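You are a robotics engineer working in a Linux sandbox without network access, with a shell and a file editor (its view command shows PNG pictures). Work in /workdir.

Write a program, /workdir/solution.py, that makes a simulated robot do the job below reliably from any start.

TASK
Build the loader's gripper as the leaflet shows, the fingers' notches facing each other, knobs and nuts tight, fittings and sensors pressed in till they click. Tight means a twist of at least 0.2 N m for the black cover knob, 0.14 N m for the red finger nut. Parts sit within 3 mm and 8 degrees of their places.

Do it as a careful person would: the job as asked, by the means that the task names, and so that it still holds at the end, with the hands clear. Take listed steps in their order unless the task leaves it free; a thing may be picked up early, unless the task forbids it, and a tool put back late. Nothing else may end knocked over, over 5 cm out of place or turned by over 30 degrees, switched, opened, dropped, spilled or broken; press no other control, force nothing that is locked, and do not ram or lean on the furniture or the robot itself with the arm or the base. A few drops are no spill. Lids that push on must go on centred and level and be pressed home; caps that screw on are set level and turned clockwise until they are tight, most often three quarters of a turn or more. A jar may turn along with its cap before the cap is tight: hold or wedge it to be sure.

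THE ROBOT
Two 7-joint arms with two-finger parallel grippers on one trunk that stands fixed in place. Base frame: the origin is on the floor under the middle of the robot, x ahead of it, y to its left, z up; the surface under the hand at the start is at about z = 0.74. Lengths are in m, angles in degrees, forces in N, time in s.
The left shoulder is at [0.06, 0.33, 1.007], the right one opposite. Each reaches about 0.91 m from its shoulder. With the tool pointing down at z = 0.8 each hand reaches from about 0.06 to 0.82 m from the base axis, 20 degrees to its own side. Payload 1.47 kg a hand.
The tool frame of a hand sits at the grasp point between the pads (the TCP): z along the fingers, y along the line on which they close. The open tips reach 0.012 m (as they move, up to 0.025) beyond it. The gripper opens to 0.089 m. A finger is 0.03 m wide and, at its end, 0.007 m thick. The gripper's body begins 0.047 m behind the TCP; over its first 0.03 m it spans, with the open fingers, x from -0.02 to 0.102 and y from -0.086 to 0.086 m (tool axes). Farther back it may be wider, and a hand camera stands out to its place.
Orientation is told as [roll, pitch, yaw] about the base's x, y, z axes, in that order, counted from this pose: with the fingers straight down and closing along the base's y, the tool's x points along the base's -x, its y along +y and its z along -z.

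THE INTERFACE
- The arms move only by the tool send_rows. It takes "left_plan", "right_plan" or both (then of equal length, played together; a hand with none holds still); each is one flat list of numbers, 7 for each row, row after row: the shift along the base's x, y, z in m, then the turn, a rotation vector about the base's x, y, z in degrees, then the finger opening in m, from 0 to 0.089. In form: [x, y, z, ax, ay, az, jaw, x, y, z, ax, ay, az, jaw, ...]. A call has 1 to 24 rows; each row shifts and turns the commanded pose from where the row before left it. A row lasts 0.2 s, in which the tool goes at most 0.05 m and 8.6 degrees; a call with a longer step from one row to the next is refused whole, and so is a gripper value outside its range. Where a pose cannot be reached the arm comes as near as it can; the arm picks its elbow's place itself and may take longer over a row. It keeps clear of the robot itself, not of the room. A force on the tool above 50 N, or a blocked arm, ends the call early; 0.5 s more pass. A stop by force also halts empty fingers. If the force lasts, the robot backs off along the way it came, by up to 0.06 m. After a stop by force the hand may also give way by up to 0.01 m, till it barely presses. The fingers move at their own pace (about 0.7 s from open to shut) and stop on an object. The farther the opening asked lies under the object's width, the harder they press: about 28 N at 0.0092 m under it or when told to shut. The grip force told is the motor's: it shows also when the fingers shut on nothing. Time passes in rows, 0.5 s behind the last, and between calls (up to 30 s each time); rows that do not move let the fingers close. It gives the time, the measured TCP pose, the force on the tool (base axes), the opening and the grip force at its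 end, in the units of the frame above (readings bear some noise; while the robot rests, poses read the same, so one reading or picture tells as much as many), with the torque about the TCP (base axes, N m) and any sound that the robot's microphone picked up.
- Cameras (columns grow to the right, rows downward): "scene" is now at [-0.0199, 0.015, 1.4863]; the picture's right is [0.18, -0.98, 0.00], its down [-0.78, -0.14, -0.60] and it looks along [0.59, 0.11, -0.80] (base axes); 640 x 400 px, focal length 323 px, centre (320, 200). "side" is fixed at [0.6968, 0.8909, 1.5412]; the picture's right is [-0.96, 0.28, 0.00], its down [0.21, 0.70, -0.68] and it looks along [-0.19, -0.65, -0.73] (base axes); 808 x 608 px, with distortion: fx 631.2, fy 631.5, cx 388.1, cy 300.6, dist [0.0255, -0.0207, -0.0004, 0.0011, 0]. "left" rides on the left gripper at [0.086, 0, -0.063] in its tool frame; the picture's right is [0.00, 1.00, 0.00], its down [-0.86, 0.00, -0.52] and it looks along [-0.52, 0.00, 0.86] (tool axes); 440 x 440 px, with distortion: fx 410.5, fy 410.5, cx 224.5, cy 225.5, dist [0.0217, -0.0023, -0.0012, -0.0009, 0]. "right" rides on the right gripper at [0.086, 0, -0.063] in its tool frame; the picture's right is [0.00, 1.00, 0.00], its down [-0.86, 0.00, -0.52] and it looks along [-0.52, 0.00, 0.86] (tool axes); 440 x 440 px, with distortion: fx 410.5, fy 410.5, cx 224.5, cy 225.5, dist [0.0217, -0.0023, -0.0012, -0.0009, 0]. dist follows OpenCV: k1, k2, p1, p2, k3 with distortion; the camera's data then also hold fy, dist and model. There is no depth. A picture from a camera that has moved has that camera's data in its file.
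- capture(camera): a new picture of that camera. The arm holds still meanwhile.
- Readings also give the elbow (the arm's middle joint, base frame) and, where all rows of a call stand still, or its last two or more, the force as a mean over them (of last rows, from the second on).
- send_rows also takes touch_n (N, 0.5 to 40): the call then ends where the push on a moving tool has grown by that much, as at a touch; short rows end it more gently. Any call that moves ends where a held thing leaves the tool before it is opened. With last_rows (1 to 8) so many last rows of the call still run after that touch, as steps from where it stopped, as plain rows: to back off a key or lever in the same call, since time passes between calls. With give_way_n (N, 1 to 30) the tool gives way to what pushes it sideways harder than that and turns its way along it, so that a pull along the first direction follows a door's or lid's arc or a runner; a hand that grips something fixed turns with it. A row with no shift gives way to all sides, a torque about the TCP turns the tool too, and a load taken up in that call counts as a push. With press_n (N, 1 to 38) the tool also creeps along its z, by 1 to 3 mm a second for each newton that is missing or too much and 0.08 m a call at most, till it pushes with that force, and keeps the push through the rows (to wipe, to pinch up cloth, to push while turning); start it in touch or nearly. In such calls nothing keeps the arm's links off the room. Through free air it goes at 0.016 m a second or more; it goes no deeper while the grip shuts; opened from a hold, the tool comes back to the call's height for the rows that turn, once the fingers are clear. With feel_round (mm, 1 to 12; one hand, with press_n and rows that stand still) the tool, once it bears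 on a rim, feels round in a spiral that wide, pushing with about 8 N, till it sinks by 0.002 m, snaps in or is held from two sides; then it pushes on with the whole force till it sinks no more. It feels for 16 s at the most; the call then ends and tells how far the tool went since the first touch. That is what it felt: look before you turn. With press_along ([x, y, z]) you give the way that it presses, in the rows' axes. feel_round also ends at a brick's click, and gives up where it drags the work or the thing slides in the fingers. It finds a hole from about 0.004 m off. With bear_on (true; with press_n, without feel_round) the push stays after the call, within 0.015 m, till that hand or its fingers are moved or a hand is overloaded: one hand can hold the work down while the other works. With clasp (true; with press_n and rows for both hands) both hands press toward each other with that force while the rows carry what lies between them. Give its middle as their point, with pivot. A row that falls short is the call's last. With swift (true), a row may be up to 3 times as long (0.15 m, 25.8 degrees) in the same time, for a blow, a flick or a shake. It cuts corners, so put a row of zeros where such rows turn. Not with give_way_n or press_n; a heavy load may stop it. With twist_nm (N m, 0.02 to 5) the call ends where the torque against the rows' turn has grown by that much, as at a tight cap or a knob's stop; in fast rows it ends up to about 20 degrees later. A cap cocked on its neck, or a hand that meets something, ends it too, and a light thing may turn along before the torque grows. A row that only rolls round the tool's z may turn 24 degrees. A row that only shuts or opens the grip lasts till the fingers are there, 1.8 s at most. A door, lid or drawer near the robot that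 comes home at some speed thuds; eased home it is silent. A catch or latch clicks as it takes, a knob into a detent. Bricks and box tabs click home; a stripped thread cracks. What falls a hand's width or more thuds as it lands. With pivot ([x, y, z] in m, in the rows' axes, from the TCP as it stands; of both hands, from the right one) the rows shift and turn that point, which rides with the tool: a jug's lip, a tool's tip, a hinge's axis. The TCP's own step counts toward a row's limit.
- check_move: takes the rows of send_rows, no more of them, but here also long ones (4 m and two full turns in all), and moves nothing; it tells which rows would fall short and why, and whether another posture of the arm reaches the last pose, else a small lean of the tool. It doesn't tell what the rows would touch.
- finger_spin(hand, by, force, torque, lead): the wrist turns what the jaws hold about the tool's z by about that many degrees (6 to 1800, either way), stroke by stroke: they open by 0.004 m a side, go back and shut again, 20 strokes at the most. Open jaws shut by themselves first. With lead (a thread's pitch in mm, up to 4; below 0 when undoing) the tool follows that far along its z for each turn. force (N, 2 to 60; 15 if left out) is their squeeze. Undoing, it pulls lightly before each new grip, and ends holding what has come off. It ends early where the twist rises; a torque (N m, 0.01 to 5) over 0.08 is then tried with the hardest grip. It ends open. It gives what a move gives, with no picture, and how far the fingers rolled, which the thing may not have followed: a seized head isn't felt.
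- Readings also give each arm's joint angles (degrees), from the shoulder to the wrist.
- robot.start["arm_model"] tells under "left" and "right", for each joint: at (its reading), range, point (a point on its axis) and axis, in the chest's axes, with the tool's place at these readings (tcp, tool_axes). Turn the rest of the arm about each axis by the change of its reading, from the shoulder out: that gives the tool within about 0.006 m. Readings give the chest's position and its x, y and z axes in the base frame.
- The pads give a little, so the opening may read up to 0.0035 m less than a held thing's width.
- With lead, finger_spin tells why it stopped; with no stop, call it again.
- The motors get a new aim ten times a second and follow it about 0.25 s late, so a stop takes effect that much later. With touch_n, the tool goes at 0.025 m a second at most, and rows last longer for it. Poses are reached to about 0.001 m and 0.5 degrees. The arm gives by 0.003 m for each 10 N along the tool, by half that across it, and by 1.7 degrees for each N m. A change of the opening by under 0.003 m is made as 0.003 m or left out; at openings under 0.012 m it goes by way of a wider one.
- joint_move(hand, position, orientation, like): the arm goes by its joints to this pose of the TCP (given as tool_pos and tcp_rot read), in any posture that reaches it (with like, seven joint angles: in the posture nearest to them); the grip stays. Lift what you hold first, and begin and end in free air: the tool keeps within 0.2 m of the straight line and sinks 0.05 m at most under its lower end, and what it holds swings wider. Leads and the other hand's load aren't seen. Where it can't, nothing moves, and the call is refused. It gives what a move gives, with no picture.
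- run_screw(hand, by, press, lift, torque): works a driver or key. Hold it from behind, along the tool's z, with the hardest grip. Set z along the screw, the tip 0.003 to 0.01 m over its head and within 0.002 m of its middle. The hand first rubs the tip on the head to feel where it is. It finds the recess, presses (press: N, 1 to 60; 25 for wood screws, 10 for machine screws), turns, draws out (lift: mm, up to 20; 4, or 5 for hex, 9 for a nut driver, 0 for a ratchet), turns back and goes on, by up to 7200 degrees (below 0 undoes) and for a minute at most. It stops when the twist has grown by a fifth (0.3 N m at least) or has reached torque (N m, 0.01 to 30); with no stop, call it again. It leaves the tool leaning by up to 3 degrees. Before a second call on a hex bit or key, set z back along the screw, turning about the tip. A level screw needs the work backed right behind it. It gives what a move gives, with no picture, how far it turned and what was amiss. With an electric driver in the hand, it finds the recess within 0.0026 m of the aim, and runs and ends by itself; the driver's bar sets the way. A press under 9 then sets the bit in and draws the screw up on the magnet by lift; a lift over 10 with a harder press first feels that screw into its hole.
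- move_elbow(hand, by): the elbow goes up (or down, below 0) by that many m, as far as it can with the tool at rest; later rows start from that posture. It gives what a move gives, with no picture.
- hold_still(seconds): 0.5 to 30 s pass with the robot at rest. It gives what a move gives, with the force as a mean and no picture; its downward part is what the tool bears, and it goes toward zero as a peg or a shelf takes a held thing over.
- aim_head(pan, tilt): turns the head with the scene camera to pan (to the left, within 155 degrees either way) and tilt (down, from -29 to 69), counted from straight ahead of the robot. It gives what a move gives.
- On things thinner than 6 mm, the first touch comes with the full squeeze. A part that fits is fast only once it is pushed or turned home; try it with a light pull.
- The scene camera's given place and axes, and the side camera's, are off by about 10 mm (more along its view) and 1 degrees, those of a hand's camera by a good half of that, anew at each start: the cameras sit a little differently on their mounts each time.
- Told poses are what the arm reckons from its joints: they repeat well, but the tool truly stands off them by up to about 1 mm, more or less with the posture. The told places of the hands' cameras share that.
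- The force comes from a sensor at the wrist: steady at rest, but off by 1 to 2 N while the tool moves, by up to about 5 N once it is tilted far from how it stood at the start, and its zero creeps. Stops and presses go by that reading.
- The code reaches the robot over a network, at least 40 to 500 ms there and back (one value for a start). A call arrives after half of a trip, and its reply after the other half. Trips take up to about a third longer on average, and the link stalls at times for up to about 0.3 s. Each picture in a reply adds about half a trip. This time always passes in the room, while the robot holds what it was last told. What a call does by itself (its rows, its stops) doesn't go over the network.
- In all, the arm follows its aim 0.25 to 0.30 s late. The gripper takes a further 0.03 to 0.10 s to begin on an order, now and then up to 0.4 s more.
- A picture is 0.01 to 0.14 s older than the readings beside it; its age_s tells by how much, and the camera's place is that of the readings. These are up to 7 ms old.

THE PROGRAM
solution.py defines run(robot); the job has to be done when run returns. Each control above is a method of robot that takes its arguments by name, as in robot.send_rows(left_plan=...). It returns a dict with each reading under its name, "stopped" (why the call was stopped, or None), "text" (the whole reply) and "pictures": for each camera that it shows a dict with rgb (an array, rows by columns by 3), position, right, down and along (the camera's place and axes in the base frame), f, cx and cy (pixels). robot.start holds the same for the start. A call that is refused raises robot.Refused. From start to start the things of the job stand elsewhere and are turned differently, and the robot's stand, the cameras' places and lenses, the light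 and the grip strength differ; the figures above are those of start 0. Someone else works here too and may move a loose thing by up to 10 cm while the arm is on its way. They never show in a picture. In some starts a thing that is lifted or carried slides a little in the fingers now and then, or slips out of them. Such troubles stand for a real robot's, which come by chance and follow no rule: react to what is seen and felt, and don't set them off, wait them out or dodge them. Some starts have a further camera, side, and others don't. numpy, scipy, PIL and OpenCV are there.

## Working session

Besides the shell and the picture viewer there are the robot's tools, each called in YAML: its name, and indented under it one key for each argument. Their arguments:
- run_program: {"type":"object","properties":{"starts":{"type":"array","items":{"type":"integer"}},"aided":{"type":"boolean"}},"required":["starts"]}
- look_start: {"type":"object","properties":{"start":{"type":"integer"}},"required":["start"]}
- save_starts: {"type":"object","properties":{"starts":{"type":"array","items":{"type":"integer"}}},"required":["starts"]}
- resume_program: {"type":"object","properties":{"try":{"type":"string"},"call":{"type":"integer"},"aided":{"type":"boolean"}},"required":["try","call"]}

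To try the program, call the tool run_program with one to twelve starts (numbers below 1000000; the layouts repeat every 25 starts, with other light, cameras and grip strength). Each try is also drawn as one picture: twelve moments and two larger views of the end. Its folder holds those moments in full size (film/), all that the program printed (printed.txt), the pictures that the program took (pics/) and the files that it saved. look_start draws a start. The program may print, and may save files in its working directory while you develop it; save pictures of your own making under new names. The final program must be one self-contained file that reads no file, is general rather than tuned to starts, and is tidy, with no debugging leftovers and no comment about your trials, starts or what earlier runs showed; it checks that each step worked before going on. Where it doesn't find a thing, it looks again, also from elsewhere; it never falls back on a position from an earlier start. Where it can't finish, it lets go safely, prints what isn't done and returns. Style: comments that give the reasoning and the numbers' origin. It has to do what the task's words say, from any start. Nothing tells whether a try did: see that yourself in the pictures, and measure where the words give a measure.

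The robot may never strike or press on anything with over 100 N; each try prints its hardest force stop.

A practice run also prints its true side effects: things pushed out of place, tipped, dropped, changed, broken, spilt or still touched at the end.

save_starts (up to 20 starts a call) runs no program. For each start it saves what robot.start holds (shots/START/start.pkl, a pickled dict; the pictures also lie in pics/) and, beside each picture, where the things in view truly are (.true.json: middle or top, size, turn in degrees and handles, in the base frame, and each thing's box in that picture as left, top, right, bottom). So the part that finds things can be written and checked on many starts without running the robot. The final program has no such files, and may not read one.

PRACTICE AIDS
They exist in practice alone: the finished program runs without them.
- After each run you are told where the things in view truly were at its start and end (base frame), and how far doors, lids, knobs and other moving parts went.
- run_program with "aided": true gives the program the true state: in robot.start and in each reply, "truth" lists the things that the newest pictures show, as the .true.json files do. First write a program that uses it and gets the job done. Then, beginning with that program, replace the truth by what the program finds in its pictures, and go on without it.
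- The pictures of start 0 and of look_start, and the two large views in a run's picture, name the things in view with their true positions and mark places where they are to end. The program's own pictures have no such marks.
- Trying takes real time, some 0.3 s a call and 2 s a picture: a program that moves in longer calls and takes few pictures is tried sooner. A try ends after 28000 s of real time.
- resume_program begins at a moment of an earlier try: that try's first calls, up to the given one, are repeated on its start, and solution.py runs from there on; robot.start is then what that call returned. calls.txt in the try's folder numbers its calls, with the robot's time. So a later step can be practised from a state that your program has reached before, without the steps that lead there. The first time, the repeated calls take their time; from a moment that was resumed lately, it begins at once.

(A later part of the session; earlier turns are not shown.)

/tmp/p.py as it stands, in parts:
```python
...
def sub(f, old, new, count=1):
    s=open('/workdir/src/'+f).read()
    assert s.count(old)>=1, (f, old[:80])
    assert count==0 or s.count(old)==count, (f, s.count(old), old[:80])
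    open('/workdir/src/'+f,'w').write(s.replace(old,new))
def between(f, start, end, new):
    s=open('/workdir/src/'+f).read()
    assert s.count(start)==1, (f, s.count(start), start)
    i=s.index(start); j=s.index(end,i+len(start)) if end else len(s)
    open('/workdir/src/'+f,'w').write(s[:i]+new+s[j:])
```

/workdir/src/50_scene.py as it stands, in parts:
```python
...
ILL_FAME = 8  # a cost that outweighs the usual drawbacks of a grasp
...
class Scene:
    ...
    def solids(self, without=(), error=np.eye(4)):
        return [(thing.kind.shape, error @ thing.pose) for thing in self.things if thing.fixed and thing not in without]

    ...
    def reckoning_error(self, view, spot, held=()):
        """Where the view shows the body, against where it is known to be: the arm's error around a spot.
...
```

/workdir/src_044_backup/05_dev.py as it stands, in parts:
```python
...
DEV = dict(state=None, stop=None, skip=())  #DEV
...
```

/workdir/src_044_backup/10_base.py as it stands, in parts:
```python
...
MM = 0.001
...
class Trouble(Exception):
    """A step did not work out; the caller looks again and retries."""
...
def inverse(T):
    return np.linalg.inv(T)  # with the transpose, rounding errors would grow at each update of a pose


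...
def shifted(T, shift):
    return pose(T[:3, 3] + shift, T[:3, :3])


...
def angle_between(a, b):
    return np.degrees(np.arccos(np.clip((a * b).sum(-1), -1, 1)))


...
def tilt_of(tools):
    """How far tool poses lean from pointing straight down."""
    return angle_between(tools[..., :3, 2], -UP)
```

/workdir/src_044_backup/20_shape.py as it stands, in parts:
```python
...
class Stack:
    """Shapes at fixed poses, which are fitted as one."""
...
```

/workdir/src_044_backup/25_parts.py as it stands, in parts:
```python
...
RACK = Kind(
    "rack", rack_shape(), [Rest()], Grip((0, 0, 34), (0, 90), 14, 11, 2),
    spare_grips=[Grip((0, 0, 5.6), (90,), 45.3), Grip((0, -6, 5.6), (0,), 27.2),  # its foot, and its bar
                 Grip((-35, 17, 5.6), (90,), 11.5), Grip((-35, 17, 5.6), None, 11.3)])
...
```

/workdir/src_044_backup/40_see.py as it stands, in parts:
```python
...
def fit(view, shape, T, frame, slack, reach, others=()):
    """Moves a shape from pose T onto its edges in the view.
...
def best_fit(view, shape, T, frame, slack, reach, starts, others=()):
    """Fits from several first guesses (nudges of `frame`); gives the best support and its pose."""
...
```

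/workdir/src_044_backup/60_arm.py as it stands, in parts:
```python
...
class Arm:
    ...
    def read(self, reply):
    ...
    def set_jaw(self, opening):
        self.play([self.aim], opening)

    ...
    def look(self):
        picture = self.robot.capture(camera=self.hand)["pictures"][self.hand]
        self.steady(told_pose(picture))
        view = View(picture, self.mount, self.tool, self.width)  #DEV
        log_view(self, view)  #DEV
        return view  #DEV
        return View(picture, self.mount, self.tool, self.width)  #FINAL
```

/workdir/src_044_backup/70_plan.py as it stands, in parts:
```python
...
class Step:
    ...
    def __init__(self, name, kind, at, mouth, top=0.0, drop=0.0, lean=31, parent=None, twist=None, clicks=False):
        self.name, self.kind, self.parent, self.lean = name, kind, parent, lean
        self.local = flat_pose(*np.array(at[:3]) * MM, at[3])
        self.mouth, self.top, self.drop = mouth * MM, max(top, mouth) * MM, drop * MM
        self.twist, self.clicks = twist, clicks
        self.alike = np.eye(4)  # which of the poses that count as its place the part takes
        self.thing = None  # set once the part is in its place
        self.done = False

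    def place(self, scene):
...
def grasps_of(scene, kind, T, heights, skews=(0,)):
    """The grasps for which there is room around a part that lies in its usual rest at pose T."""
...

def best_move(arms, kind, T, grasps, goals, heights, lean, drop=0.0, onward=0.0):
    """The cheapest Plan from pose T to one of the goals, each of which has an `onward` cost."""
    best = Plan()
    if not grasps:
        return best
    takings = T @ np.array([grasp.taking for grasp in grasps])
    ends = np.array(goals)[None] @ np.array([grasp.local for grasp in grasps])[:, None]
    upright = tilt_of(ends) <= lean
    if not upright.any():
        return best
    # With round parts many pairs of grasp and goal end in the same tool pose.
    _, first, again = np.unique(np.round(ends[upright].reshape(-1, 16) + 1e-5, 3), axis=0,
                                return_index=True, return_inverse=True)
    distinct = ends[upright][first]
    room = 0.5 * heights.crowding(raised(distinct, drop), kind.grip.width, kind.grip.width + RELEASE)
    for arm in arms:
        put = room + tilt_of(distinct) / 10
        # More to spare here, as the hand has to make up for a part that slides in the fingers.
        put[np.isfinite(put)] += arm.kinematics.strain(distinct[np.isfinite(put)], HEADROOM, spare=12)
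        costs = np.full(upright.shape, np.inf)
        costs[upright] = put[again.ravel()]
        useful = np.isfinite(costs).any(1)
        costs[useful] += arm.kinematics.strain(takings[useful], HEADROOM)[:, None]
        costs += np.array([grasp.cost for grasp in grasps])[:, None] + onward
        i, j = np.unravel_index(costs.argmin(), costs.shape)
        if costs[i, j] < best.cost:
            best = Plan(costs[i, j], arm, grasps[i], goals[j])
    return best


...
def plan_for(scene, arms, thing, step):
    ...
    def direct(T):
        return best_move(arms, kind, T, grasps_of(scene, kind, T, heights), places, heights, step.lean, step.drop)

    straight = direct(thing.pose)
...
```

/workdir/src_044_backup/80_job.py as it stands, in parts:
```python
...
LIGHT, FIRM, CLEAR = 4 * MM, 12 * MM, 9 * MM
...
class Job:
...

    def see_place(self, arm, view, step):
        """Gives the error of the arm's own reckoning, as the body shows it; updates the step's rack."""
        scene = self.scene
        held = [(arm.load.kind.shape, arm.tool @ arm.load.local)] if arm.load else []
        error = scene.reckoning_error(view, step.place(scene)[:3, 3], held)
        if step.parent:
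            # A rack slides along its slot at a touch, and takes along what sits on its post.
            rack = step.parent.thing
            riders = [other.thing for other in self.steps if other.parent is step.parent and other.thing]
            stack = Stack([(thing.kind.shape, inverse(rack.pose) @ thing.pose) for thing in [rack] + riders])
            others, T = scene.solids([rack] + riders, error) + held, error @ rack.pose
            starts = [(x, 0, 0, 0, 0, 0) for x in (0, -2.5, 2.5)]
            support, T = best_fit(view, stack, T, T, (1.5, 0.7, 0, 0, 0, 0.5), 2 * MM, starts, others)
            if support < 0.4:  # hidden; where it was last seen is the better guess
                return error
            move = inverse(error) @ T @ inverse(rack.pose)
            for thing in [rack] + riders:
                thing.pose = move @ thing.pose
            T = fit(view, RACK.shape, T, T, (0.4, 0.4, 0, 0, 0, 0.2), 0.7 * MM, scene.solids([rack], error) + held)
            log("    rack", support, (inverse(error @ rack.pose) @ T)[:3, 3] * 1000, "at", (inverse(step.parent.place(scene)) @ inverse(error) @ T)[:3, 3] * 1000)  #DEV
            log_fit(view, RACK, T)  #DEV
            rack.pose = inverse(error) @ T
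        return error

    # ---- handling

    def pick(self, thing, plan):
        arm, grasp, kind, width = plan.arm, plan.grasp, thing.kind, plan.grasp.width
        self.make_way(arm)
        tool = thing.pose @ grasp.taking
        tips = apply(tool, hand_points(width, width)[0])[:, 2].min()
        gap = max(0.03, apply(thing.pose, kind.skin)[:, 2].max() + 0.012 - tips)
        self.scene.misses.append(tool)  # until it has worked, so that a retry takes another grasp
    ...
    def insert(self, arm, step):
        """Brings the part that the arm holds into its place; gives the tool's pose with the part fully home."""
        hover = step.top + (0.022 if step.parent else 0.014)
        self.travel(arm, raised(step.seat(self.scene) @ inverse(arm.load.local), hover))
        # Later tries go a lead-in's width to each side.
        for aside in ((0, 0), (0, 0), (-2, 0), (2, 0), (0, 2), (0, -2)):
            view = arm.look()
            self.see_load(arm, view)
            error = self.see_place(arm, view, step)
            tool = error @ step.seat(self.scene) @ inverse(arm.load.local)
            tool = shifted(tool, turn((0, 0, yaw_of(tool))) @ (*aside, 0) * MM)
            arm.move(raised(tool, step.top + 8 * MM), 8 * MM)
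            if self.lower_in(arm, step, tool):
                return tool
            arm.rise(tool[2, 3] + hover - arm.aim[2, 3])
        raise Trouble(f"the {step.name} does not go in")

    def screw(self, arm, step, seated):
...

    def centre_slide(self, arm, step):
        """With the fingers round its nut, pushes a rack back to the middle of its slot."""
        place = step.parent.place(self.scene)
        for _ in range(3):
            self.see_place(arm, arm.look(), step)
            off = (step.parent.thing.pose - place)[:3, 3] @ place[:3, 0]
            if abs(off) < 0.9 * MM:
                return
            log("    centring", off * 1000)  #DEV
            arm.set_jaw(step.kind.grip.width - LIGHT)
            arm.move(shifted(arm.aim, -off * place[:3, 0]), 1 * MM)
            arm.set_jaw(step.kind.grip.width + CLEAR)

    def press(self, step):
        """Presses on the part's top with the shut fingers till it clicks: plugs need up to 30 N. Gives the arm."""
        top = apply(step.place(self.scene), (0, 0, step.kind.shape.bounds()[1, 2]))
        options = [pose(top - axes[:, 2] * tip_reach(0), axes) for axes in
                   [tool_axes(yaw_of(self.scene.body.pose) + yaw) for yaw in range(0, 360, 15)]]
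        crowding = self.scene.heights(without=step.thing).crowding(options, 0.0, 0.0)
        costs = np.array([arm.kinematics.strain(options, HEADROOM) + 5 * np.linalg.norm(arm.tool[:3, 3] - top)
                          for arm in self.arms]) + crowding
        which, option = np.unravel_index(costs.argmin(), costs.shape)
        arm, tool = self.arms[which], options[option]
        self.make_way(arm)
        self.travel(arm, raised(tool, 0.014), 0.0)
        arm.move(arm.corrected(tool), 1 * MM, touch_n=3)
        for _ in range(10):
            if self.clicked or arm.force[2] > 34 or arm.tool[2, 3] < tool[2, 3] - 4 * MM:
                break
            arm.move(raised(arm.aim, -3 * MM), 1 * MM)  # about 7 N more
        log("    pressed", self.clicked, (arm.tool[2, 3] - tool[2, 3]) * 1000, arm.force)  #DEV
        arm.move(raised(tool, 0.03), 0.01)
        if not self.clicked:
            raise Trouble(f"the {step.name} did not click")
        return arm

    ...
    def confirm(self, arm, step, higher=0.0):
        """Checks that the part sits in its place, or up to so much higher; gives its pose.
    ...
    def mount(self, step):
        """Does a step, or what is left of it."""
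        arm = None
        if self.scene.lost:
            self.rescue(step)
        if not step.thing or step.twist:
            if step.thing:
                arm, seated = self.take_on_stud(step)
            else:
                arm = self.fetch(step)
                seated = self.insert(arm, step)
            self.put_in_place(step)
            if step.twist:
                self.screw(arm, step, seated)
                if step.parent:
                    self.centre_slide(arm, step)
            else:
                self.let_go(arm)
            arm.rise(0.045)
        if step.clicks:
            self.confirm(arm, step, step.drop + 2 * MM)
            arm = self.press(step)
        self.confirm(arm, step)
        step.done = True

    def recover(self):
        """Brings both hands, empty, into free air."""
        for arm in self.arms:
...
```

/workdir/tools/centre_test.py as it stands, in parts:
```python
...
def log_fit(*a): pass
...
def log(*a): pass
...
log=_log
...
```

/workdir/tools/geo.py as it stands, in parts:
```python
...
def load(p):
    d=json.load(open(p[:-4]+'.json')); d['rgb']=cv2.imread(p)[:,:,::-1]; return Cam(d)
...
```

```bash
cd /workdir && cat > tools/p1.py <<'E'
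exec(open('/workdir/tools/p.py').read())
between('80_job.py','    def see_place(','    # ---- handling','''    def slide_of(self, step):
        """The rack that the step's part goes onto, and what sits on its post."""
        riders = [other.thing for other in self.steps if other.parent is step.parent and other.thing]
        return step.parent.thing, riders

    def slide_offset(self, step):
        """The shift along the slot by which the step's rack stands off the middle."""
        place = step.parent.place(self.scene)
        return (step.parent.thing.pose - place)[:3, 3] @ place[:3, 0] * place[:3, 0]

    def see_place(self, arm, view, step):
        """Gives the error of the arm's own reckoning, as the body shows it; updates the step's rack."""
        scene = self.scene
        held = [(arm.load.kind.shape, arm.tool @ arm.load.local)] if arm.load else []
        error = scene.reckoning_error(view, step.place(scene)[:3, 3], held)
        if step.parent:
            # A rack slides along its slot at a touch, and takes along what sits on its post.
            rack, riders = self.slide_of(step)
            stack = Stack([(thing.kind.shape, inverse(rack.pose) @ thing.pose) for thing in [rack] + riders])
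            others, T = scene.solids([rack] + riders, error) + held, error @ rack.pose
            middle = (inverse(rack.pose) @ step.parent.place(scene))[0, 3] / MM
            starts = [(x, 0, 0, 0, 0, 0) for x in (0, middle, middle - 3, middle + 3)]
            support, T = best_fit(view, stack, T, T, (1.5, 0.7, 0, 0, 0, 0.5), 2 * MM, starts, others)
            if support < 0.4:  # hidden; where it was last seen is the better guess
                log("    rack hidden", support)  #DEV
                return error
            move = inverse(error) @ T @ inverse(rack.pose)
            for thing in [rack] + riders:
                thing.pose = move @ thing.pose
            T = fit(view, RACK.shape, T, T, (0.4, 0.4, 0, 0, 0, 0.2), 0.7 * MM, scene.solids([rack], error) + held)
            log("    rack", support, (inverse(error @ rack.pose) @ T)[:3, 3] * 1000, "at", (inverse(step.parent.place(scene)) @ inverse(error) @ T)[:3, 3] * 1000)  #DEV
            log_fit(view, RACK, T)  #DEV
            rack.pose = inverse(error) @ T
        return error

''')
between('80_job.py','    def centre_slide(','    def press(','''    def centre_slide(self, arm, step):
        """With the fingers round its nut, pushes a rack back to the middle of its slot."""
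        for _ in range(3):
            self.see_place(arm, arm.look(), step)
            offset = self.slide_offset(step)
            if np.linalg.norm(offset) < 0.9 * MM:
                return
            log("    centring", offset * 1000)  #DEV
            arm.set_jaw(step.kind.grip.width - LIGHT)
            arm.move(shifted(arm.aim, -offset), 1 * MM)
            arm.set_jaw(step.kind.grip.width + CLEAR)
            rack, riders = self.slide_of(step)
            for thing in [rack] + riders:
                thing.pose = shifted(thing.pose, -offset)

''')
sub('80_job.py','''        self.confirm(arm, step)
        step.done = True
''','''        self.confirm(arm, step)
        if step.parent and step.twist and np.linalg.norm(self.slide_offset(step)) > 2 * MM:  # of the 3 mm allowed
            raise Trouble(f"the {step.parent.name} is off the middle of its slot")
        step.done = True
''')
sub('80_job.py','''        raise Trouble(f"the {step.name} does not go in")
''','''        step.failures.append((arm, tool))
        raise Trouble(f"the {step.name} does not go in")
''')
sub('70_plan.py','''        self.done = False
''','''        self.failures = []  # arms, and their tool poses, with which the part did not go in
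        self.done = False
''')
sub('70_plan.py','''def best_move(arms, kind, T, grasps, goals, heights, lean, drop=0.0, onward=0.0):
    """The cheapest Plan from pose T to one of the goals, each of which has an `onward` cost."""
''','''def best_move(arms, kind, T, grasps, goals, heights, lean, drop=0.0, onward=0.0, failures=()):
    """The cheapest Plan from pose T to one of the goals, each of which has an `onward` cost.

    It shuns ending like one of the `failures`, as an arm's errors repeat in a like posture.
    """
''')
sub('70_plan.py','''        put = room + tilt_of(distinct) / 10
''','''        put = room + tilt_of(distinct) / 10
        for tool in (tool for failed, tool in failures if failed is arm):
            put += ILL_FAME / 2 * (angle_between(distinct[:, :3, 0], tool[:3, 0]) < 35)
''')
sub('70_plan.py','''        return best_move(arms, kind, T, grasps_of(scene, kind, T, heights), places, heights, step.lean, step.drop)
''','''        grasps = grasps_of(scene, kind, T, heights)
        return best_move(arms, kind, T, grasps, places, heights, step.lean, step.drop, failures=step.failures)
''')
E
python3 tools/p1.py && timeout 500 python3 tools/centre_test.py | sed -n '/^577/,$p'; grep -n "place\[:3, 0\]" src/80_job.py
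```

```text
577
    error [-1.4114 -0.5835 -0.2631] [0.11   0.0279 0.0419] (np.float64(0.7525162542041587), 463) first 0.75
    rack 0.7227 [-0.2057  0.3387  0.    ] at [-1.9959 -0.4341 -0.    ]
630
    error [-1.1576 -1.5894  0.5874] [0.0503 0.0775 0.0347] (np.float64(0.6846758460181805), 326) first 0.47
    rack 0.655 [-0.7337 -0.2595  0.    ] at [-1.9693  0.1068 -0.    ]
634
    error [-1.2643 -1.5463  0.1349] [0.07   0.0281 0.0374] (np.float64(0.7289436419245352), 328) first 0.73
    rack 0.6447 [0.0563 0.0576 0.    ] at [ 1.1911 -0.0583 -0.    ]
639
    error [-1.6239 -1.4649  0.1394] [0.065  0.042  0.0296] (np.float64(0.737086910993671), 325) first 0.74
    rack 0.6323 [-0.2134  0.1549  0.    ] at [ 1.1763 -0.0091 -0.    ]
644
    error [-1.3531 -0.9652  0.0507] [0.0437 0.0479 0.0616] (np.float64(0.733999995890871), 456) first 0.73
    rack 0.6943 [-0.0135  0.2546  0.    ] at [ 1.3864  0.0282 -0.    ]
648
    error [-0.3076 -0.557   0.0931] [-0.0015 -0.0074  0.0283] (np.float64(0.8989627757792904), 389) first 0.90
    rack 0.741 [ 0.0862  0.0283 -0.    ] at [ 2.0617 -0.8264 -0.    ]
650
    error [-0.8379 -0.212  -0.1277] [0.0231 0.0003 0.0421] (np.float64(0.8108511649599776), 550) first 0.81
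    rack 0.775 [0.3651 0.119  0.    ] at [ 2.1156 -0.1213  0.    ]
344:        return (step.parent.thing.pose - place)[:3, 3] @ place[:3, 0] * place[:3, 0]
```

```bash
cd /workdir && ls && wc -l src/*.py && cat src/80_job.py
```

```text
backup_016.py
backup_018.py
backup_021.py
backup_025.py
backup_final_a.py
backup_final_b.py
backup_final_c.py
exp
pics
runs
shots
solution.py
src
src_018_backup
src_027_backup
src_030_backup
src_044_backup
start0
tools
v
    15 src/00_head.py
    34 src/05_dev.py
   101 src/10_base.py
   175 src/20_shape.py
   167 src/25_parts.py
   152 src/30_view.py
   211 src/40_see.py
   306 src/50_scene.py
   191 src/55_hunt.py
   244 src/60_arm.py
   329 src/70_plan.py
   745 src/80_job.py
  2670 total


# --------------------------------------------------------------------------
# The job
# --------------------------------------------------------------------------

LOOKING_DOWN = 31  # the pitch at which a hand's camera looks straight down
THREAD_LEAD = {KNOB: 1.25 * MM, NUT: 1.0 * MM}  # M8 and M6
# Openings relative to a part's width: a grip of about 12 N, the full 28 N, and room to turn round it.
LIGHT, FIRM, CLEAR = 4 * MM, 12 * MM, 9 * MM


def eye_pose(target, distance, yaw, pitch=LOOKING_DOWN):
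    """The tool pose whose camera looks at the target from that distance."""
    axes = tool_axes(yaw, pitch)
    return pose(np.array(target) - axes @ apply(CAMERA, (0, 0, distance)), axes)


class Load:
    """A part in the hand: its pose in the tool frame, the opening that holds it, and where it can be put back."""

    def __init__(self, kind, local, width, refuge):
        self.kind, self.local, self.width, self.refuge = kind, local, width, refuge
        self.lean = None  # of the hand at the first look


class Job:
    def __init__(self, robot):
        self.robot = robot
        self.arms = [Arm(robot, hand) for hand in HANDS]
        self.scene = None
        self.steps = leaflet_steps()
        self.surveys = 0

    @property
    def clicked(self):
        """Whether a click was heard since the last part was fetched."""
        return any(arm.clicked for arm in self.arms)

    # ---- getting about

    def travel(self, arm, target, jaw=None):
        """Goes to the target; where no direct way is clear, by way of a plain posture in front of the shoulder."""
        if self.go_direct(arm, target, jaw):
            return
        plain = pose((0.45, 0.2 * arm.side, TABLE + 0.2), tool_axes(180))
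        log("  VIA")  #DEV
        if not self.go_direct(arm, plain, None):
            plain = raised(plain, 0.06)  # a free move by the joints may sink by 0.05 m
            arm.rise(max(0.0, plain[2, 3] - arm.aim[2, 3]))
            arm.follow([pose(plain[:3, 3], arm.aim[:3, :3])])
            self.unfold(arm, plain)
        if not self.go_direct(arm, target, jaw):
            raise Trouble("there is no clear way")

    @staticmethod
    def unfold(arm, target):
        """High over the mat, goes from an odd posture, like that of the start, to the one with the elbow up.

        Where the robot refuses that move, rows cover the shift first, and then the turn too.
        """
        joints = arm.kinematics.solve([target])[0][0]
        for stop in (pose(target[:3, 3], arm.aim[:3, :3]), target):
            if arm.move_by_joints(target, joints):
                return
            arm.follow([stop])
        arm.move_by_joints(target, joints)

    def go_direct(self, arm, target, jaw):
        """Goes by way of the postures between, as high as the map asks for; False if there is no such way."""
        joints, short = arm.kinematics.solve([target], spare=3)
        if short[0] > MM:
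            raise Trouble("a pose is out of reach")
        distance, _ = apart(arm.aim, target)
        count = int(max(2, distance / 0.012, np.abs(joints[0] - arm.joints).max() / 4)) + 1
        postures = np.linspace(arm.joints, joints[0], count)
        path, shares = arm.kinematics.forward(np.radians(postures))[0], np.linspace(0, 1, count)
        for end, wanted, weights in ((0, arm.aim, 1 - shares), (-1, target, shares)):  # the model is a little off
            shift, twist = wanted[:3, 3] - path[end, :3, 3], turn_vector(wanted[:3, :3] @ path[end, :3, :3].T)
            path[:, :3, 3] += np.outer(weights, shift)
            path[:, :3, :3] = turn(np.outer(weights, twist)) @ path[:, :3, :3]
        if self.scene:
            path, postures = self.clear_path(arm, path, postures, jaw)
        if path is None:
            return False
        if path[0, 2, 3] > arm.aim[2, 3] + 2 * MM:
            arm.move(path[0], 0.02)
        if jaw is not None and abs(jaw - arm.jaw) > 0.1 * MM:
            arm.set_jaw(jaw)
        arm.follow_postures(path, postures)
        if path[-1, 2, 3] > target[2, 3] + 0.1 * MM:
            arm.follow([target], shift=0.015)
        return True

    def clear_path(self, arm, path, postures, jaw):
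        """Lifts a path over what is in its way. Tall things stand at the back, where the arm
        cannot reach over them, so there the path draws back toward the robot instead."""
        heights = self.scene.heights()
        widths = sorted(round(w, 3) for w in (arm.jaw, arm.jaw if jaw is None else jaw))
        points = np.concatenate(hand_points(*([round(arm.width, 3)] * 2 if arm.load else widths)))[::2]
        if arm.load:
            points = np.r_[points, apply(arm.load.local, arm.load.kind.skin[::11])]
        best = (np.inf, None, None)
        for back, aside in [(0, 0), *itertools.product((0.05, 0.11, 0.2), (0, 0.5, -0.5))]:
            detour = path.copy()
            detour[:, :2, 3] += np.outer(np.clip(path[:, 0, 3] - 0.5, 0, back), (-1, aside))
            out, home = arm.line(path[0], detour[0], 0.012), arm.line(detour[-1], path[-1], 0.012)
            detour = np.array([path[0], *out, *detour[1:], *home])
            detour[:, 2, 3] = heights.safe_levels(detour, points)
            near = np.pad(postures, ((len(out), len(home)), (0, 0)), "edge")
            joints, short = arm.kinematics.solve(detour, 0, near)
            # The model is good to 6 mm, so a path that falls short by that much is a last choice.
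            cost = detour[:, 2, 3].max() - path[[0, -1], 2, 3].max() + back + 40 * short.max()
            if cost < best[0] and short.max() < 8 * MM and arm.kinematics.bulge(joints) < 6 * MM:
                best = (cost, detour, joints)
            if best[0] < 0.07:
                break
        return best[1:]

    @staticmethod
    def parking(arm):
        return eye_pose((0.42, 0.5 * arm.side, TABLE), 0.42, 180)

    def park(self, arm):
        if apart(arm.aim, self.parking(arm))[0] > 0.02:
            self.travel(arm, self.parking(arm), WIDE_OPEN)

    def make_way(self, arm):
        for other in self.arms:
            if other is not arm:
                self.park(other)

    # ---- looking

    def sweep(self, arm, shift=(0, 0), yaw=180):
        """Six views of this arm's half of the mat; from 0.42 m up each covers 0.45 m square."""
        self.make_way(arm)
        views = []
        for x, y in ((0.42, 0.5), (0.75, 0.5), (0.75, 0.28), (0.75, 0.06), (0.42, 0.06), (0.42, 0.28)):
            target = eye_pose((x + shift[0], (y + shift[1]) * arm.side, TABLE), 0.42, yaw)
            if apart(arm.aim, target)[0] > 0.01:
                self.travel(arm, target, WIDE_OPEN)
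            views.append(arm.look())
        return views

    def sight_body(self, arm, body):
        """Views of the body from several sides, which also calibrate this hand's camera."""
        self.make_way(arm)
        middle = apply(body, BODY.middle)
        sightings = []
        for distance, way in ((0.34, 0), (0.25, 1), (0.25, -1)):
            ways = np.array(list(itertools.product((65, 45, 25), (5, 15, 25, 35, 45))))
            options = [eye_pose(middle, distance, 180 + way * turned, pitch) for turned, pitch in ways]
            costs = arm.kinematics.strain(options) + (ways @ (-1, 1) / 25 if way else np.abs(ways[:, 1] - 30) / 10)
            if not np.isfinite(costs.min()):
                continue
            self.travel(arm, options[costs.argmin()])
            view = arm.look()
            support, T = body_sighting(view, body)
            if support > 0.55:
                T = fit(view, BODY.shape, T, pose(middle), (10, 10, 10, 3, 3, 3), 2 * MM)
                sightings.append((arm.hand, view.told, inverse(view.pose) @ T))
            log("sighting", arm.hand, support)  #DEV
        if len(sightings) < 2:
            raise Trouble(f"the {arm.hand} camera does not make out the body")
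        return sightings

    def survey(self):
        for arm in self.arms:
            self.unfold(arm, self.parking(arm))
        for shift in ((0, 0), (-0.06, -0.08)):
            views = {arm: self.sweep(arm, shift) for arm in self.arms}
            support, seen = max((find_body(view) for own in views.values() for view in own), key=lambda entry: entry[0])
            if support > 0.35:
                break
        else:
            raise Trouble("the gripper's body was not found")
        body = flat_pose(*seen[:2, 3], TABLE, yaw_of(seen))
        sightings = [entry for arm in self.arms[::-1] for entry in self.sight_body(arm, body)]
        body, mounts = calibrate(sightings, body)
        self.scene = Scene(body)
        for arm in self.arms:
            arm.mount = mounts[arm.hand]
            for view in views[arm]:
                view.remount(arm.mount)
        self.take_stock([view for own in views.values() for view in own])

    def take_stock(self, views):
        self.scene.things = [thing for thing in self.scene.things if thing.fixed]
        for view in views:
            self.scene.notice(view, LOOSE_KINDS + WOODEN_KINDS, newer=False)
        for view in views:
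            self.scene.carve(view)
        log("stock", *[f"\n  {t.kind.name} {t.merit:.2f} {(t.middle * 1000).round()} {yaw_of(t.pose):.0f}" for t in sorted(self.scene.things, key=lambda t: t.kind.name)])  #DEV

    def view_of(self, arms, target, least, pitches, near=None, unlike=()):
        """Looks at a target from at least that far, at the first pitch that suits, in a pose
        like `near` and from another side than the views `unlike`. Gives the arm and the view."""
        heights = self.scene.heights()
        options, costs = [], []
        for extra, rank, yaw in itertools.product((0, 0.05, 0.1, 0.18), range(len(pitches)), range(0, 360, 15)):
            options.append(eye_pose(target, least + extra, yaw, pitches[rank]))
            costs.append(extra * 20 + rank + (0 if near is None else apart(options[-1], near)[1] / 120))
        options, points = np.array(options), np.concatenate(hand_points(WIDE_OPEN, WIDE_OPEN))[::2]
        costs = np.where(heights.gaps(heights.wide, options, points) > 0.012, costs, np.inf)
        sight_lines = -(options @ CAMERA)[:, :3, 2]
        rays = target + sight_lines[:, None] * np.arange(0.02, 0.12, 0.005)[:, None]
        costs += 0.5 * Stack(self.scene.solids()).contains(rays).sum(1)
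        for view in unlike:
            costs += 10 * np.exp(-np.linalg.norm(sight_lines + view.pose[:3, 2], axis=1) / 0.4)
        costs = np.array([costs + arm.kinematics.strain(options) for arm in arms])
        if not np.isfinite(costs.min()):
            raise Trouble("there is no room to look from")
        which, option = np.unravel_index(costs.argmin(), costs.shape)
        arm = arms[which]
        self.make_way(arm)
        self.travel(arm, options[option], WIDE_OPEN)
        return arm, arm.look()

    def look_over(self, thing, plan, least, pitches):
        """Looks down on where a thing was seen and updates the scene; gives what is found of its kind."""
        arms, near = ([plan.arm], thing.pose @ plan.grasp.taking) if plan else (self.arms, None)
        _, view = self.view_of(arms, (*thing.middle[:2], self.scene.level), least, pitches, near)
        found = self.scene.notice(view)
        self.scene.carve(view)
        return [other for other in found if other.kind is thing.kind]

    def choose(self, step):
        """The known part that suits the step best: plainly seen, on the step's side, and free to take."""
        side = np.sign(step.place(self.scene)[1, 3] - self.scene.body.pose[1, 3])
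        known, choices = self.scene.loose(step.kind), []
        for thing in sorted(known, key=lambda thing: -side * thing.middle[1] - 3 * min(thing.merit, 0.4)):
            plan = plan_for(self.scene, self.arms, thing, step)
            if plan.final:
                return thing, plan
            choices.append((thing, plan))
        return min(choices, key=lambda choice: 1 + choice[1].shoves if choice[1] else 3)

    def restock(self, kind):
        """Surveys the mat anew for a part that is missing, from other places each time."""
        self.surveys += 1
        shift = ((0.05, -0.08), (-0.05, 0.06), (0, 0))[self.surveys % 3]
        views = [view for arm in self.arms for view in self.sweep(arm, shift)]
        self.take_stock(views)
        if not self.scene.loose(kind):
            # Odd light may have changed its colour. By outline alone a part has a merit over 0.4, clutter under 0.3.
            found = [thing for view in views for thing in self.scene.detect(view.colour_blind(), (kind,))]
            log("BLIND", [(round(t.merit, 2), t.middle) for t in found])  #DEV
            self.scene.things += sorted((thing for thing in found if thing.merit > 0.35), key=lambda t: -t.merit)[:1]
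        if not self.scene.loose(kind):
            spots = [spot for view in views for spot in self.scene.strays(view, kind)
                     if 0.25 < spot[0] < self.scene.body.pose[0, 3] + 0.3 and abs(spot[1]) < 0.65]
            log("strays", np.array(spots))  #DEV
            if spots:  # it may be there, but not in its usual rest
                self.scene.lost = Thing(kind, pose(spots[self.surveys % len(spots)]))
            raise Trouble(f"no {kind.name} is to be seen lying on the mat")

    def locate(self, step):
        """A part for the step, freshly seen from near by, and the plan for it."""
        for _ in range(4):
            if not self.scene.loose(step.kind):
                self.restock(step.kind)
            thing, plan = self.choose(step)
            # From 0.4 m the view takes in the 10 cm by which someone may have moved the part.
            found = (self.look_over(thing, plan, 0.2 + step.kind.radius, (LOOKING_DOWN, 42))
                     or self.look_over(thing, plan, 0.4, (20, 42, LOOKING_DOWN)))
            if found:
                thing = min(found, key=lambda other: np.linalg.norm(other.middle - thing.middle))
                plan = plan_for(self.scene, self.arms, thing, step)
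                if not plan:
                    self.scene.lost = thing
                    raise Trouble(f"no way was found to take the {step.kind.name}")
                return thing, plan
            if thing in self.scene.things:
                self.scene.things.remove(thing)
        raise Trouble(f"no {step.kind.name} was found where it had been seen")

    def hunt(self):
        """Looks for the lost part from three sides: from near by if its whereabouts are in the
        scene, else from far enough to take in where it may have bounced. True if it shows."""
< truncated lines 316-493 >
... s to act, so the rows are short wherever a touch is likely.
                height -= 3 * MM if step.drop + 5.5 * MM < height < step.mouth - 6 * MM else 0.8 * MM
                rows.append(raised(end, height))
            arm.play(rows, touch_n=push)
            log("    left", push, (arm.tool - tool)[:3, 3] @ tool[:3, :3] * 1000 * (1, 1, 0), (arm.tool - tool)[2, 3] * 1000, arm.force)  #DEV
            if arm.tool[2, 3] - tool[2, 3] < enough:
                return True
            end[:2, 3] = arm.tool[:2, 3]  # the next push goes on from where this one has guided the part
        # A knob or nut that resists a light pull has caught its thread after all.
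        return bool(step.twist) and arm.move(raised(arm.aim, 3 * MM), 0.6 * MM, touch_n=4)

    def insert(self, arm, step):
        """Brings the part that the arm holds into its place; gives the tool's pose with the part fully home."""
        hover = step.top + (0.022 if step.parent else 0.014)
        self.travel(arm, raised(step.seat(self.scene) @ inverse(arm.load.local), hover))
        # Later tries go a lead-in's width to each side.
        for aside in ((0, 0), (0, 0), (-2, 0), (2, 0), (0, 2), (0, -2)):
            view = arm.look()
            self.see_load(arm, view)
            error = self.see_place(arm, view, step)
            tool = error @ step.seat(self.scene) @ inverse(arm.load.local)
            tool = shifted(tool, turn((0, 0, yaw_of(tool))) @ (*aside, 0) * MM)
            arm.move(raised(tool, step.top + 8 * MM), 8 * MM)
            if self.lower_in(arm, step, tool):
                return tool
            arm.rise(tool[2, 3] + hover - arm.aim[2, 3])
        step.failures.append((arm, tool))
        raise Trouble(f"the {step.name} does not go in")

    def screw(self, arm, step, seated):
        """Runs a knob or nut down its stud, stroke by stroke, and tightens it. The fingers end open round it."""
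        load, arm.load = arm.load, None
        grip, lead = step.kind.grip, THREAD_LEAD[step.kind]
        # Across the pads the part is centred, whatever the camera says.
        axis = apply(arm.tool, load.local[:3, 3] * (abs(load.local[0, 3]) > 1.5 * MM, 0, 1))
        axis[2] = (seated @ load.local)[2, 3] + grip.middle[2] - grip.depth + tip_reach(grip.width)
        height = arm.tool[2, 3] - seated[2, 3]

        def clockwise(start, angles):
            return [flat_pose(*axis, -angle) @ pose(-axis) @ start for angle in angles]

        def room():
            return 168 - arm.kinematics.sense * arm.joints[6]

        def regrip():
            """Back by whole lobes of the knob, and toward where the stud pulled the hand."""
            axis[:2] += np.clip(0.1 * arm.force[:2], -1, 1) * MM
            arm.set_jaw(load.width + CLEAR)
            arm.aim = raised(arm.aim, (arm.tool - arm.aim)[2, 3])  # rolling rows follow the thread by themselves
            upright = pose(axis + max(height, 0) * UP, tool_axes(yaw_of(arm.tool) + 180))
            arm.move(upright)
            arm.play(clockwise(upright, -22.5 * np.arange(1, 2 * int((335 - room()) / 45) + 1)))
            arm.set_jaw(load.width - LIGHT)
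            if arm.width < load.width - 3 * MM:
                raise Trouble(f"the {step.name} is no longer between the fingers")

        for stroke in range(16):  # about 7 strokes of 315 degrees bring it down
            before = arm.joints[6]
            pace = 15 if stroke else 8  # the first grip may be askew, and only a pure roll may go fast
            if room() < 30 or not arm.play(clockwise(arm.aim, np.arange(pace, room(), pace)), twist_nm=0.08):
                height -= lead * abs(arm.joints[6] - before) / 360
                regrip()
                continue
            height -= lead * abs(arm.joints[6] - before) / 360
            if room() < 70:
                regrip()
            # The sensor's zero is off by a few hundredths, so the aim is half as much again as is asked for.
            arm.set_jaw(load.width - FIRM)
            twists = []
            while len(twists) < 12 and max(twists, default=0) < 1.5 * step.twist:
                arm.play(clockwise(arm.aim, (2, 4)))
                twists.append(arm.moment[2])
            arm.set_jaw(load.width + CLEAR)
            log("    twists", np.array(twists), arm.moment[2], "height", height * 1000, stroke)  #DEV
            if max(twists) - arm.moment[2] > 1.15 * step.twist:
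                return
            regrip()
        raise Trouble(f"the {step.name} does not get tight")

    def centre_slide(self, arm, step):
        """With the fingers round its nut, pushes a rack back to the middle of its slot."""
        for _ in range(3):
            self.see_place(arm, arm.look(), step)
            offset = self.slide_offset(step)
            if np.linalg.norm(offset) < 0.9 * MM:
                return
            log("    centring", offset * 1000)  #DEV
            arm.set_jaw(step.kind.grip.width - LIGHT)
            arm.move(shifted(arm.aim, -offset), 1 * MM)
            arm.set_jaw(step.kind.grip.width + CLEAR)
            rack, riders = self.slide_of(step)
            for thing in [rack] + riders:
                thing.pose = shifted(thing.pose, -offset)

    def press(self, step):
        """Presses on the part's top with the shut fingers till it clicks: plugs need up to 30 N. Gives the arm."""
        top = apply(step.place(self.scene), (0, 0, step.kind.shape.bounds()[1, 2]))
        options = [pose(top - axes[:, 2] * tip_reach(0), axes) for axes in
                   [tool_axes(yaw_of(self.scene.body.pose) + yaw) for yaw in range(0, 360, 15)]]
        crowding = self.scene.heights(without=step.thing).crowding(options, 0.0, 0.0)
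        costs = np.array([arm.kinematics.strain(options, HEADROOM) + 5 * np.linalg.norm(arm.tool[:3, 3] - top)
                          for arm in self.arms]) + crowding
        which, option = np.unravel_index(costs.argmin(), costs.shape)
        arm, tool = self.arms[which], options[option]
        self.make_way(arm)
        self.travel(arm, raised(tool, 0.014), 0.0)
        arm.move(arm.corrected(tool), 1 * MM, touch_n=3)
        for _ in range(10):
            if self.clicked or arm.force[2] > 34 or arm.tool[2, 3] < tool[2, 3] - 4 * MM:
                break
            arm.move(raised(arm.aim, -3 * MM), 1 * MM)  # about 7 N more
        log("    pressed", self.clicked, (arm.tool[2, 3] - tool[2, 3]) * 1000, arm.force)  #DEV
        arm.move(raised(tool, 0.03), 0.01)
        if not self.clicked:
            raise Trouble(f"the {step.name} did not click")
        return arm

    def examine(self, arm, view, step):
        """How the view shows the step's part: the support and its pose."""
        error = self.see_place(arm, view, step)
        seat, shape = error @ step.seat(self.scene), step.kind.shape
        others = self.scene.solids([step.thing], error)
        # It sits on its guide, so a miss is mostly one of height or lean. Only a rack is free to slide.
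        slack = (2, 2, 0.5, 1, 1, 2) if step.kind is RACK else (0.6, 0.6, 2, 2, 2, 5)
        starts = [(0, 0, z, 0, 0, 0) for z in np.arange(0, step.mouth / MM + 2, 4)]
        starts += [(0, 0, 0, 0, 0, yaw) for yaw in (-20, 20) if step.kind in (KNOB, FITTING)]
        support, T = best_fit(view, shape, seat, pose(apply(seat, step.kind.middle)), slack, 2.5 * MM, starts, others)
        off = inverse(seat) @ T  #DEV
        log("    sits", step.name, support, off[:3, 3] * 1000, turn_vector(off[:3, :3]))  #DEV
        log_fit(view, step.kind, T)  #DEV
        return support, inverse(error) @ T

    def confirm(self, arm, step, higher=0.0):
        """Checks that the part sits in its place, or up to so much higher; gives its pose.

        The first look is from where `arm` stands; a doubt is settled from other sides.
        """
        thing, views = step.thing, []
        for _ in range(3):
            if arm and not views:
                views.append(arm.look())
            else:
                arm, view = self.view_of([arm] if arm else self.arms, thing.middle, 0.18, (5, 15, 25), unlike=views)
                views.append(view)
            support, T = self.examine(arm, views[-1], step)
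            if support > 0.55 and step.accepts(self.scene, T, higher):
                if thing.kind is RACK:
                    thing.pose = flat_pose(*T[:2, 3], thing.pose[2, 3], yaw_of(T))
                return T
        thing.pose, thing.fixed, step.thing, self.scene.lost = T, False, None, thing
        raise Trouble(f"the {step.name} does not sit in its place")

    # ---- the steps

    def fetch(self, step):
        """Takes a part for the step, by way of other spots if need be; gives the arm that holds it."""
        for arm in self.arms:
            arm.clicked = False
        for _ in range(5):
            thing, plan = self.locate(step)
            if plan.final:
                log("  plan", plan.arm.hand, plan.cost, tilt_of(thing.pose @ plan.grasp.taking), plan.goal[:3, 3], plan.grasp.opening)  #DEV
                self.pick(thing, plan)
                step.alike = inverse(step.place(self.scene)) @ plan.goal
                return plan.arm
            thing = self.relocate(thing, plan)
            thing.pose = step.kind.settled(thing.pose, self.scene.level)
        raise Trouble(f"the {step.kind.name} could not be brought within reach")

    def rescue(self, step):
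        """Finds the lost part and, unless it has fallen into its place, lays it in its usual rest on the mat."""
        scene, kind = self.scene, step.kind
        for _ in range(8):
            near_by = scene.lost in scene.things
            if not self.hunt():
                if not near_by:
                    scene.lost = None  # a survey of the whole mat will follow
                    return
            elif near_by:
                thing = scene.lost
                if step.accepts(scene, thing.pose, step.mouth if step.twist else step.drop * step.clicks):
                    scene.forget(thing)
                    return self.put_in_place(step)
                settled = kind.settled(thing.pose, scene.level)
                on_mat = thing.middle[2] < apply(settled, kind.middle)[2] + 2.5 * MM
                if on_mat and kind.tipped_by(thing.pose[2, :3]) < 7:
                    scene.forget(thing)
                    return scene.things.append(Thing(kind, settled))
                plan = plan_righting(scene, self.arms, thing) or plan_shove(scene, self.arms, thing)
                if not plan:
                    raise Trouble(f"no way was found to free the {kind.name}")
                scene.lost = self.relocate(thing, plan)
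        raise Trouble(f"the {kind.name} could not be laid the right way up")

    def put_in_place(self, step):
        step.thing = Thing(step.kind, step.seat(self.scene), fixed=True)
        self.scene.things.append(step.thing)

    def take_on_stud(self, step):
        """Grips a knob or nut anew whose screwing was broken off; gives the arm and its pose when home."""
        T, kind = self.confirm(None, step, step.mouth), step.kind
        thing, heights = step.thing, self.scene.heights(without=step.thing)
        thing.pose = T = flat_pose(*T[:3, 3], yaw_of(T))
        plan = best_move(self.arms, kind, T, grasps_of(self.scene, kind, T, heights), [T], heights, step.lean)
        if not plan:
            raise Trouble(f"there is no room to grip the {step.name}")
        self.pick(thing, plan)
        return plan.arm, raised(plan.arm.tool, step.seat(self.scene)[2, 3] - T[2, 3])

    def mount(self, step):
        """Does a step, or what is left of it."""
        arm = None
        if self.scene.lost:
            self.rescue(step)
        if not step.thing or step.twist:
            if step.thing:
                arm, seated = self.take_on_stud(step)
            else:
                arm = self.fetch(step)
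                seated = self.insert(arm, step)
            self.put_in_place(step)
            if step.twist:
                self.screw(arm, step, seated)
                if step.parent:
                    self.centre_slide(arm, step)
            else:
                self.let_go(arm)
            arm.rise(0.045)
        if step.clicks:
            self.confirm(arm, step, step.drop + 2 * MM)
            arm = self.press(step)
        self.confirm(arm, step)
        if step.parent and step.twist and np.linalg.norm(self.slide_offset(step)) > 2 * MM:  # of the 3 mm allowed
            raise Trouble(f"the {step.parent.name} is off the middle of its slot")
        step.done = True

    def recover(self):
        """Brings both hands, empty, into free air."""
        for arm in self.arms:
            load = arm.load
            if load and arm.gripping:
                refuge, load.refuge = load.refuge, None  # should the way there fail, it is set down where it is
                self.scene.lost = self.set_down(arm, refuge)
            elif load:
                log("SLIP", load.kind.name, arm.tool[:3, 3], load.refuge[:3, 3] if load.refuge is not None else None)  #DEV
                self.scene.lost, arm.load = Thing(load.kind, arm.tool @ load.local), None
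            elif arm.gripping:
                arm.set_jaw(arm.width + CLEAR)
            if self.scene and arm.tool[2, 3] < self.scene.level + 0.15:
                arm.rise(0.04)
            arm.move_by_joints(arm.tool, arm.joints)  # this sets the commanded pose anew

    def persist(self, action, *arguments):
        """Tries an action up to eight times; True once it has worked."""
        for attempt in range(8):
            try:
                if attempt:
                    self.recover()
                if attempt in (3, 5):  # a fresh approach, in case the arms' postures are to blame
                    self.withdraw()
                action(*arguments)
                return True
            except Exception as trouble:  # also a refused call, or a fit that an odd picture upsets
                print(f"Trouble: {trouble}")
                log("TROUBLE", trouble, "" if isinstance(trouble, Trouble) else __import__("traceback").format_exc())  #DEV
        return False

    def withdraw(self):
        self.recover()
        for arm in self.arms:
            self.park(arm)

    def build(self):
        """Works through the leaflet until a step fails, then lets go and draws the hands back."""
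        if dev_restore(self) or self.persist(self.survey):  #DEV
        if self.persist(self.survey):  #FINAL
            for step in self.steps:
                if step.thing: step.done = True; continue  #DEV
                if dev_save(self, step): break  #DEV
                if not self.persist(self.mount, step):
                    break
        self.persist(self.withdraw)
        left = [step.name for step in self.steps if not step.done]
        print(f"Not done: {', '.join(left)}." if left else "The gripper is built.")


def run(robot):
    Job(robot).build()
```

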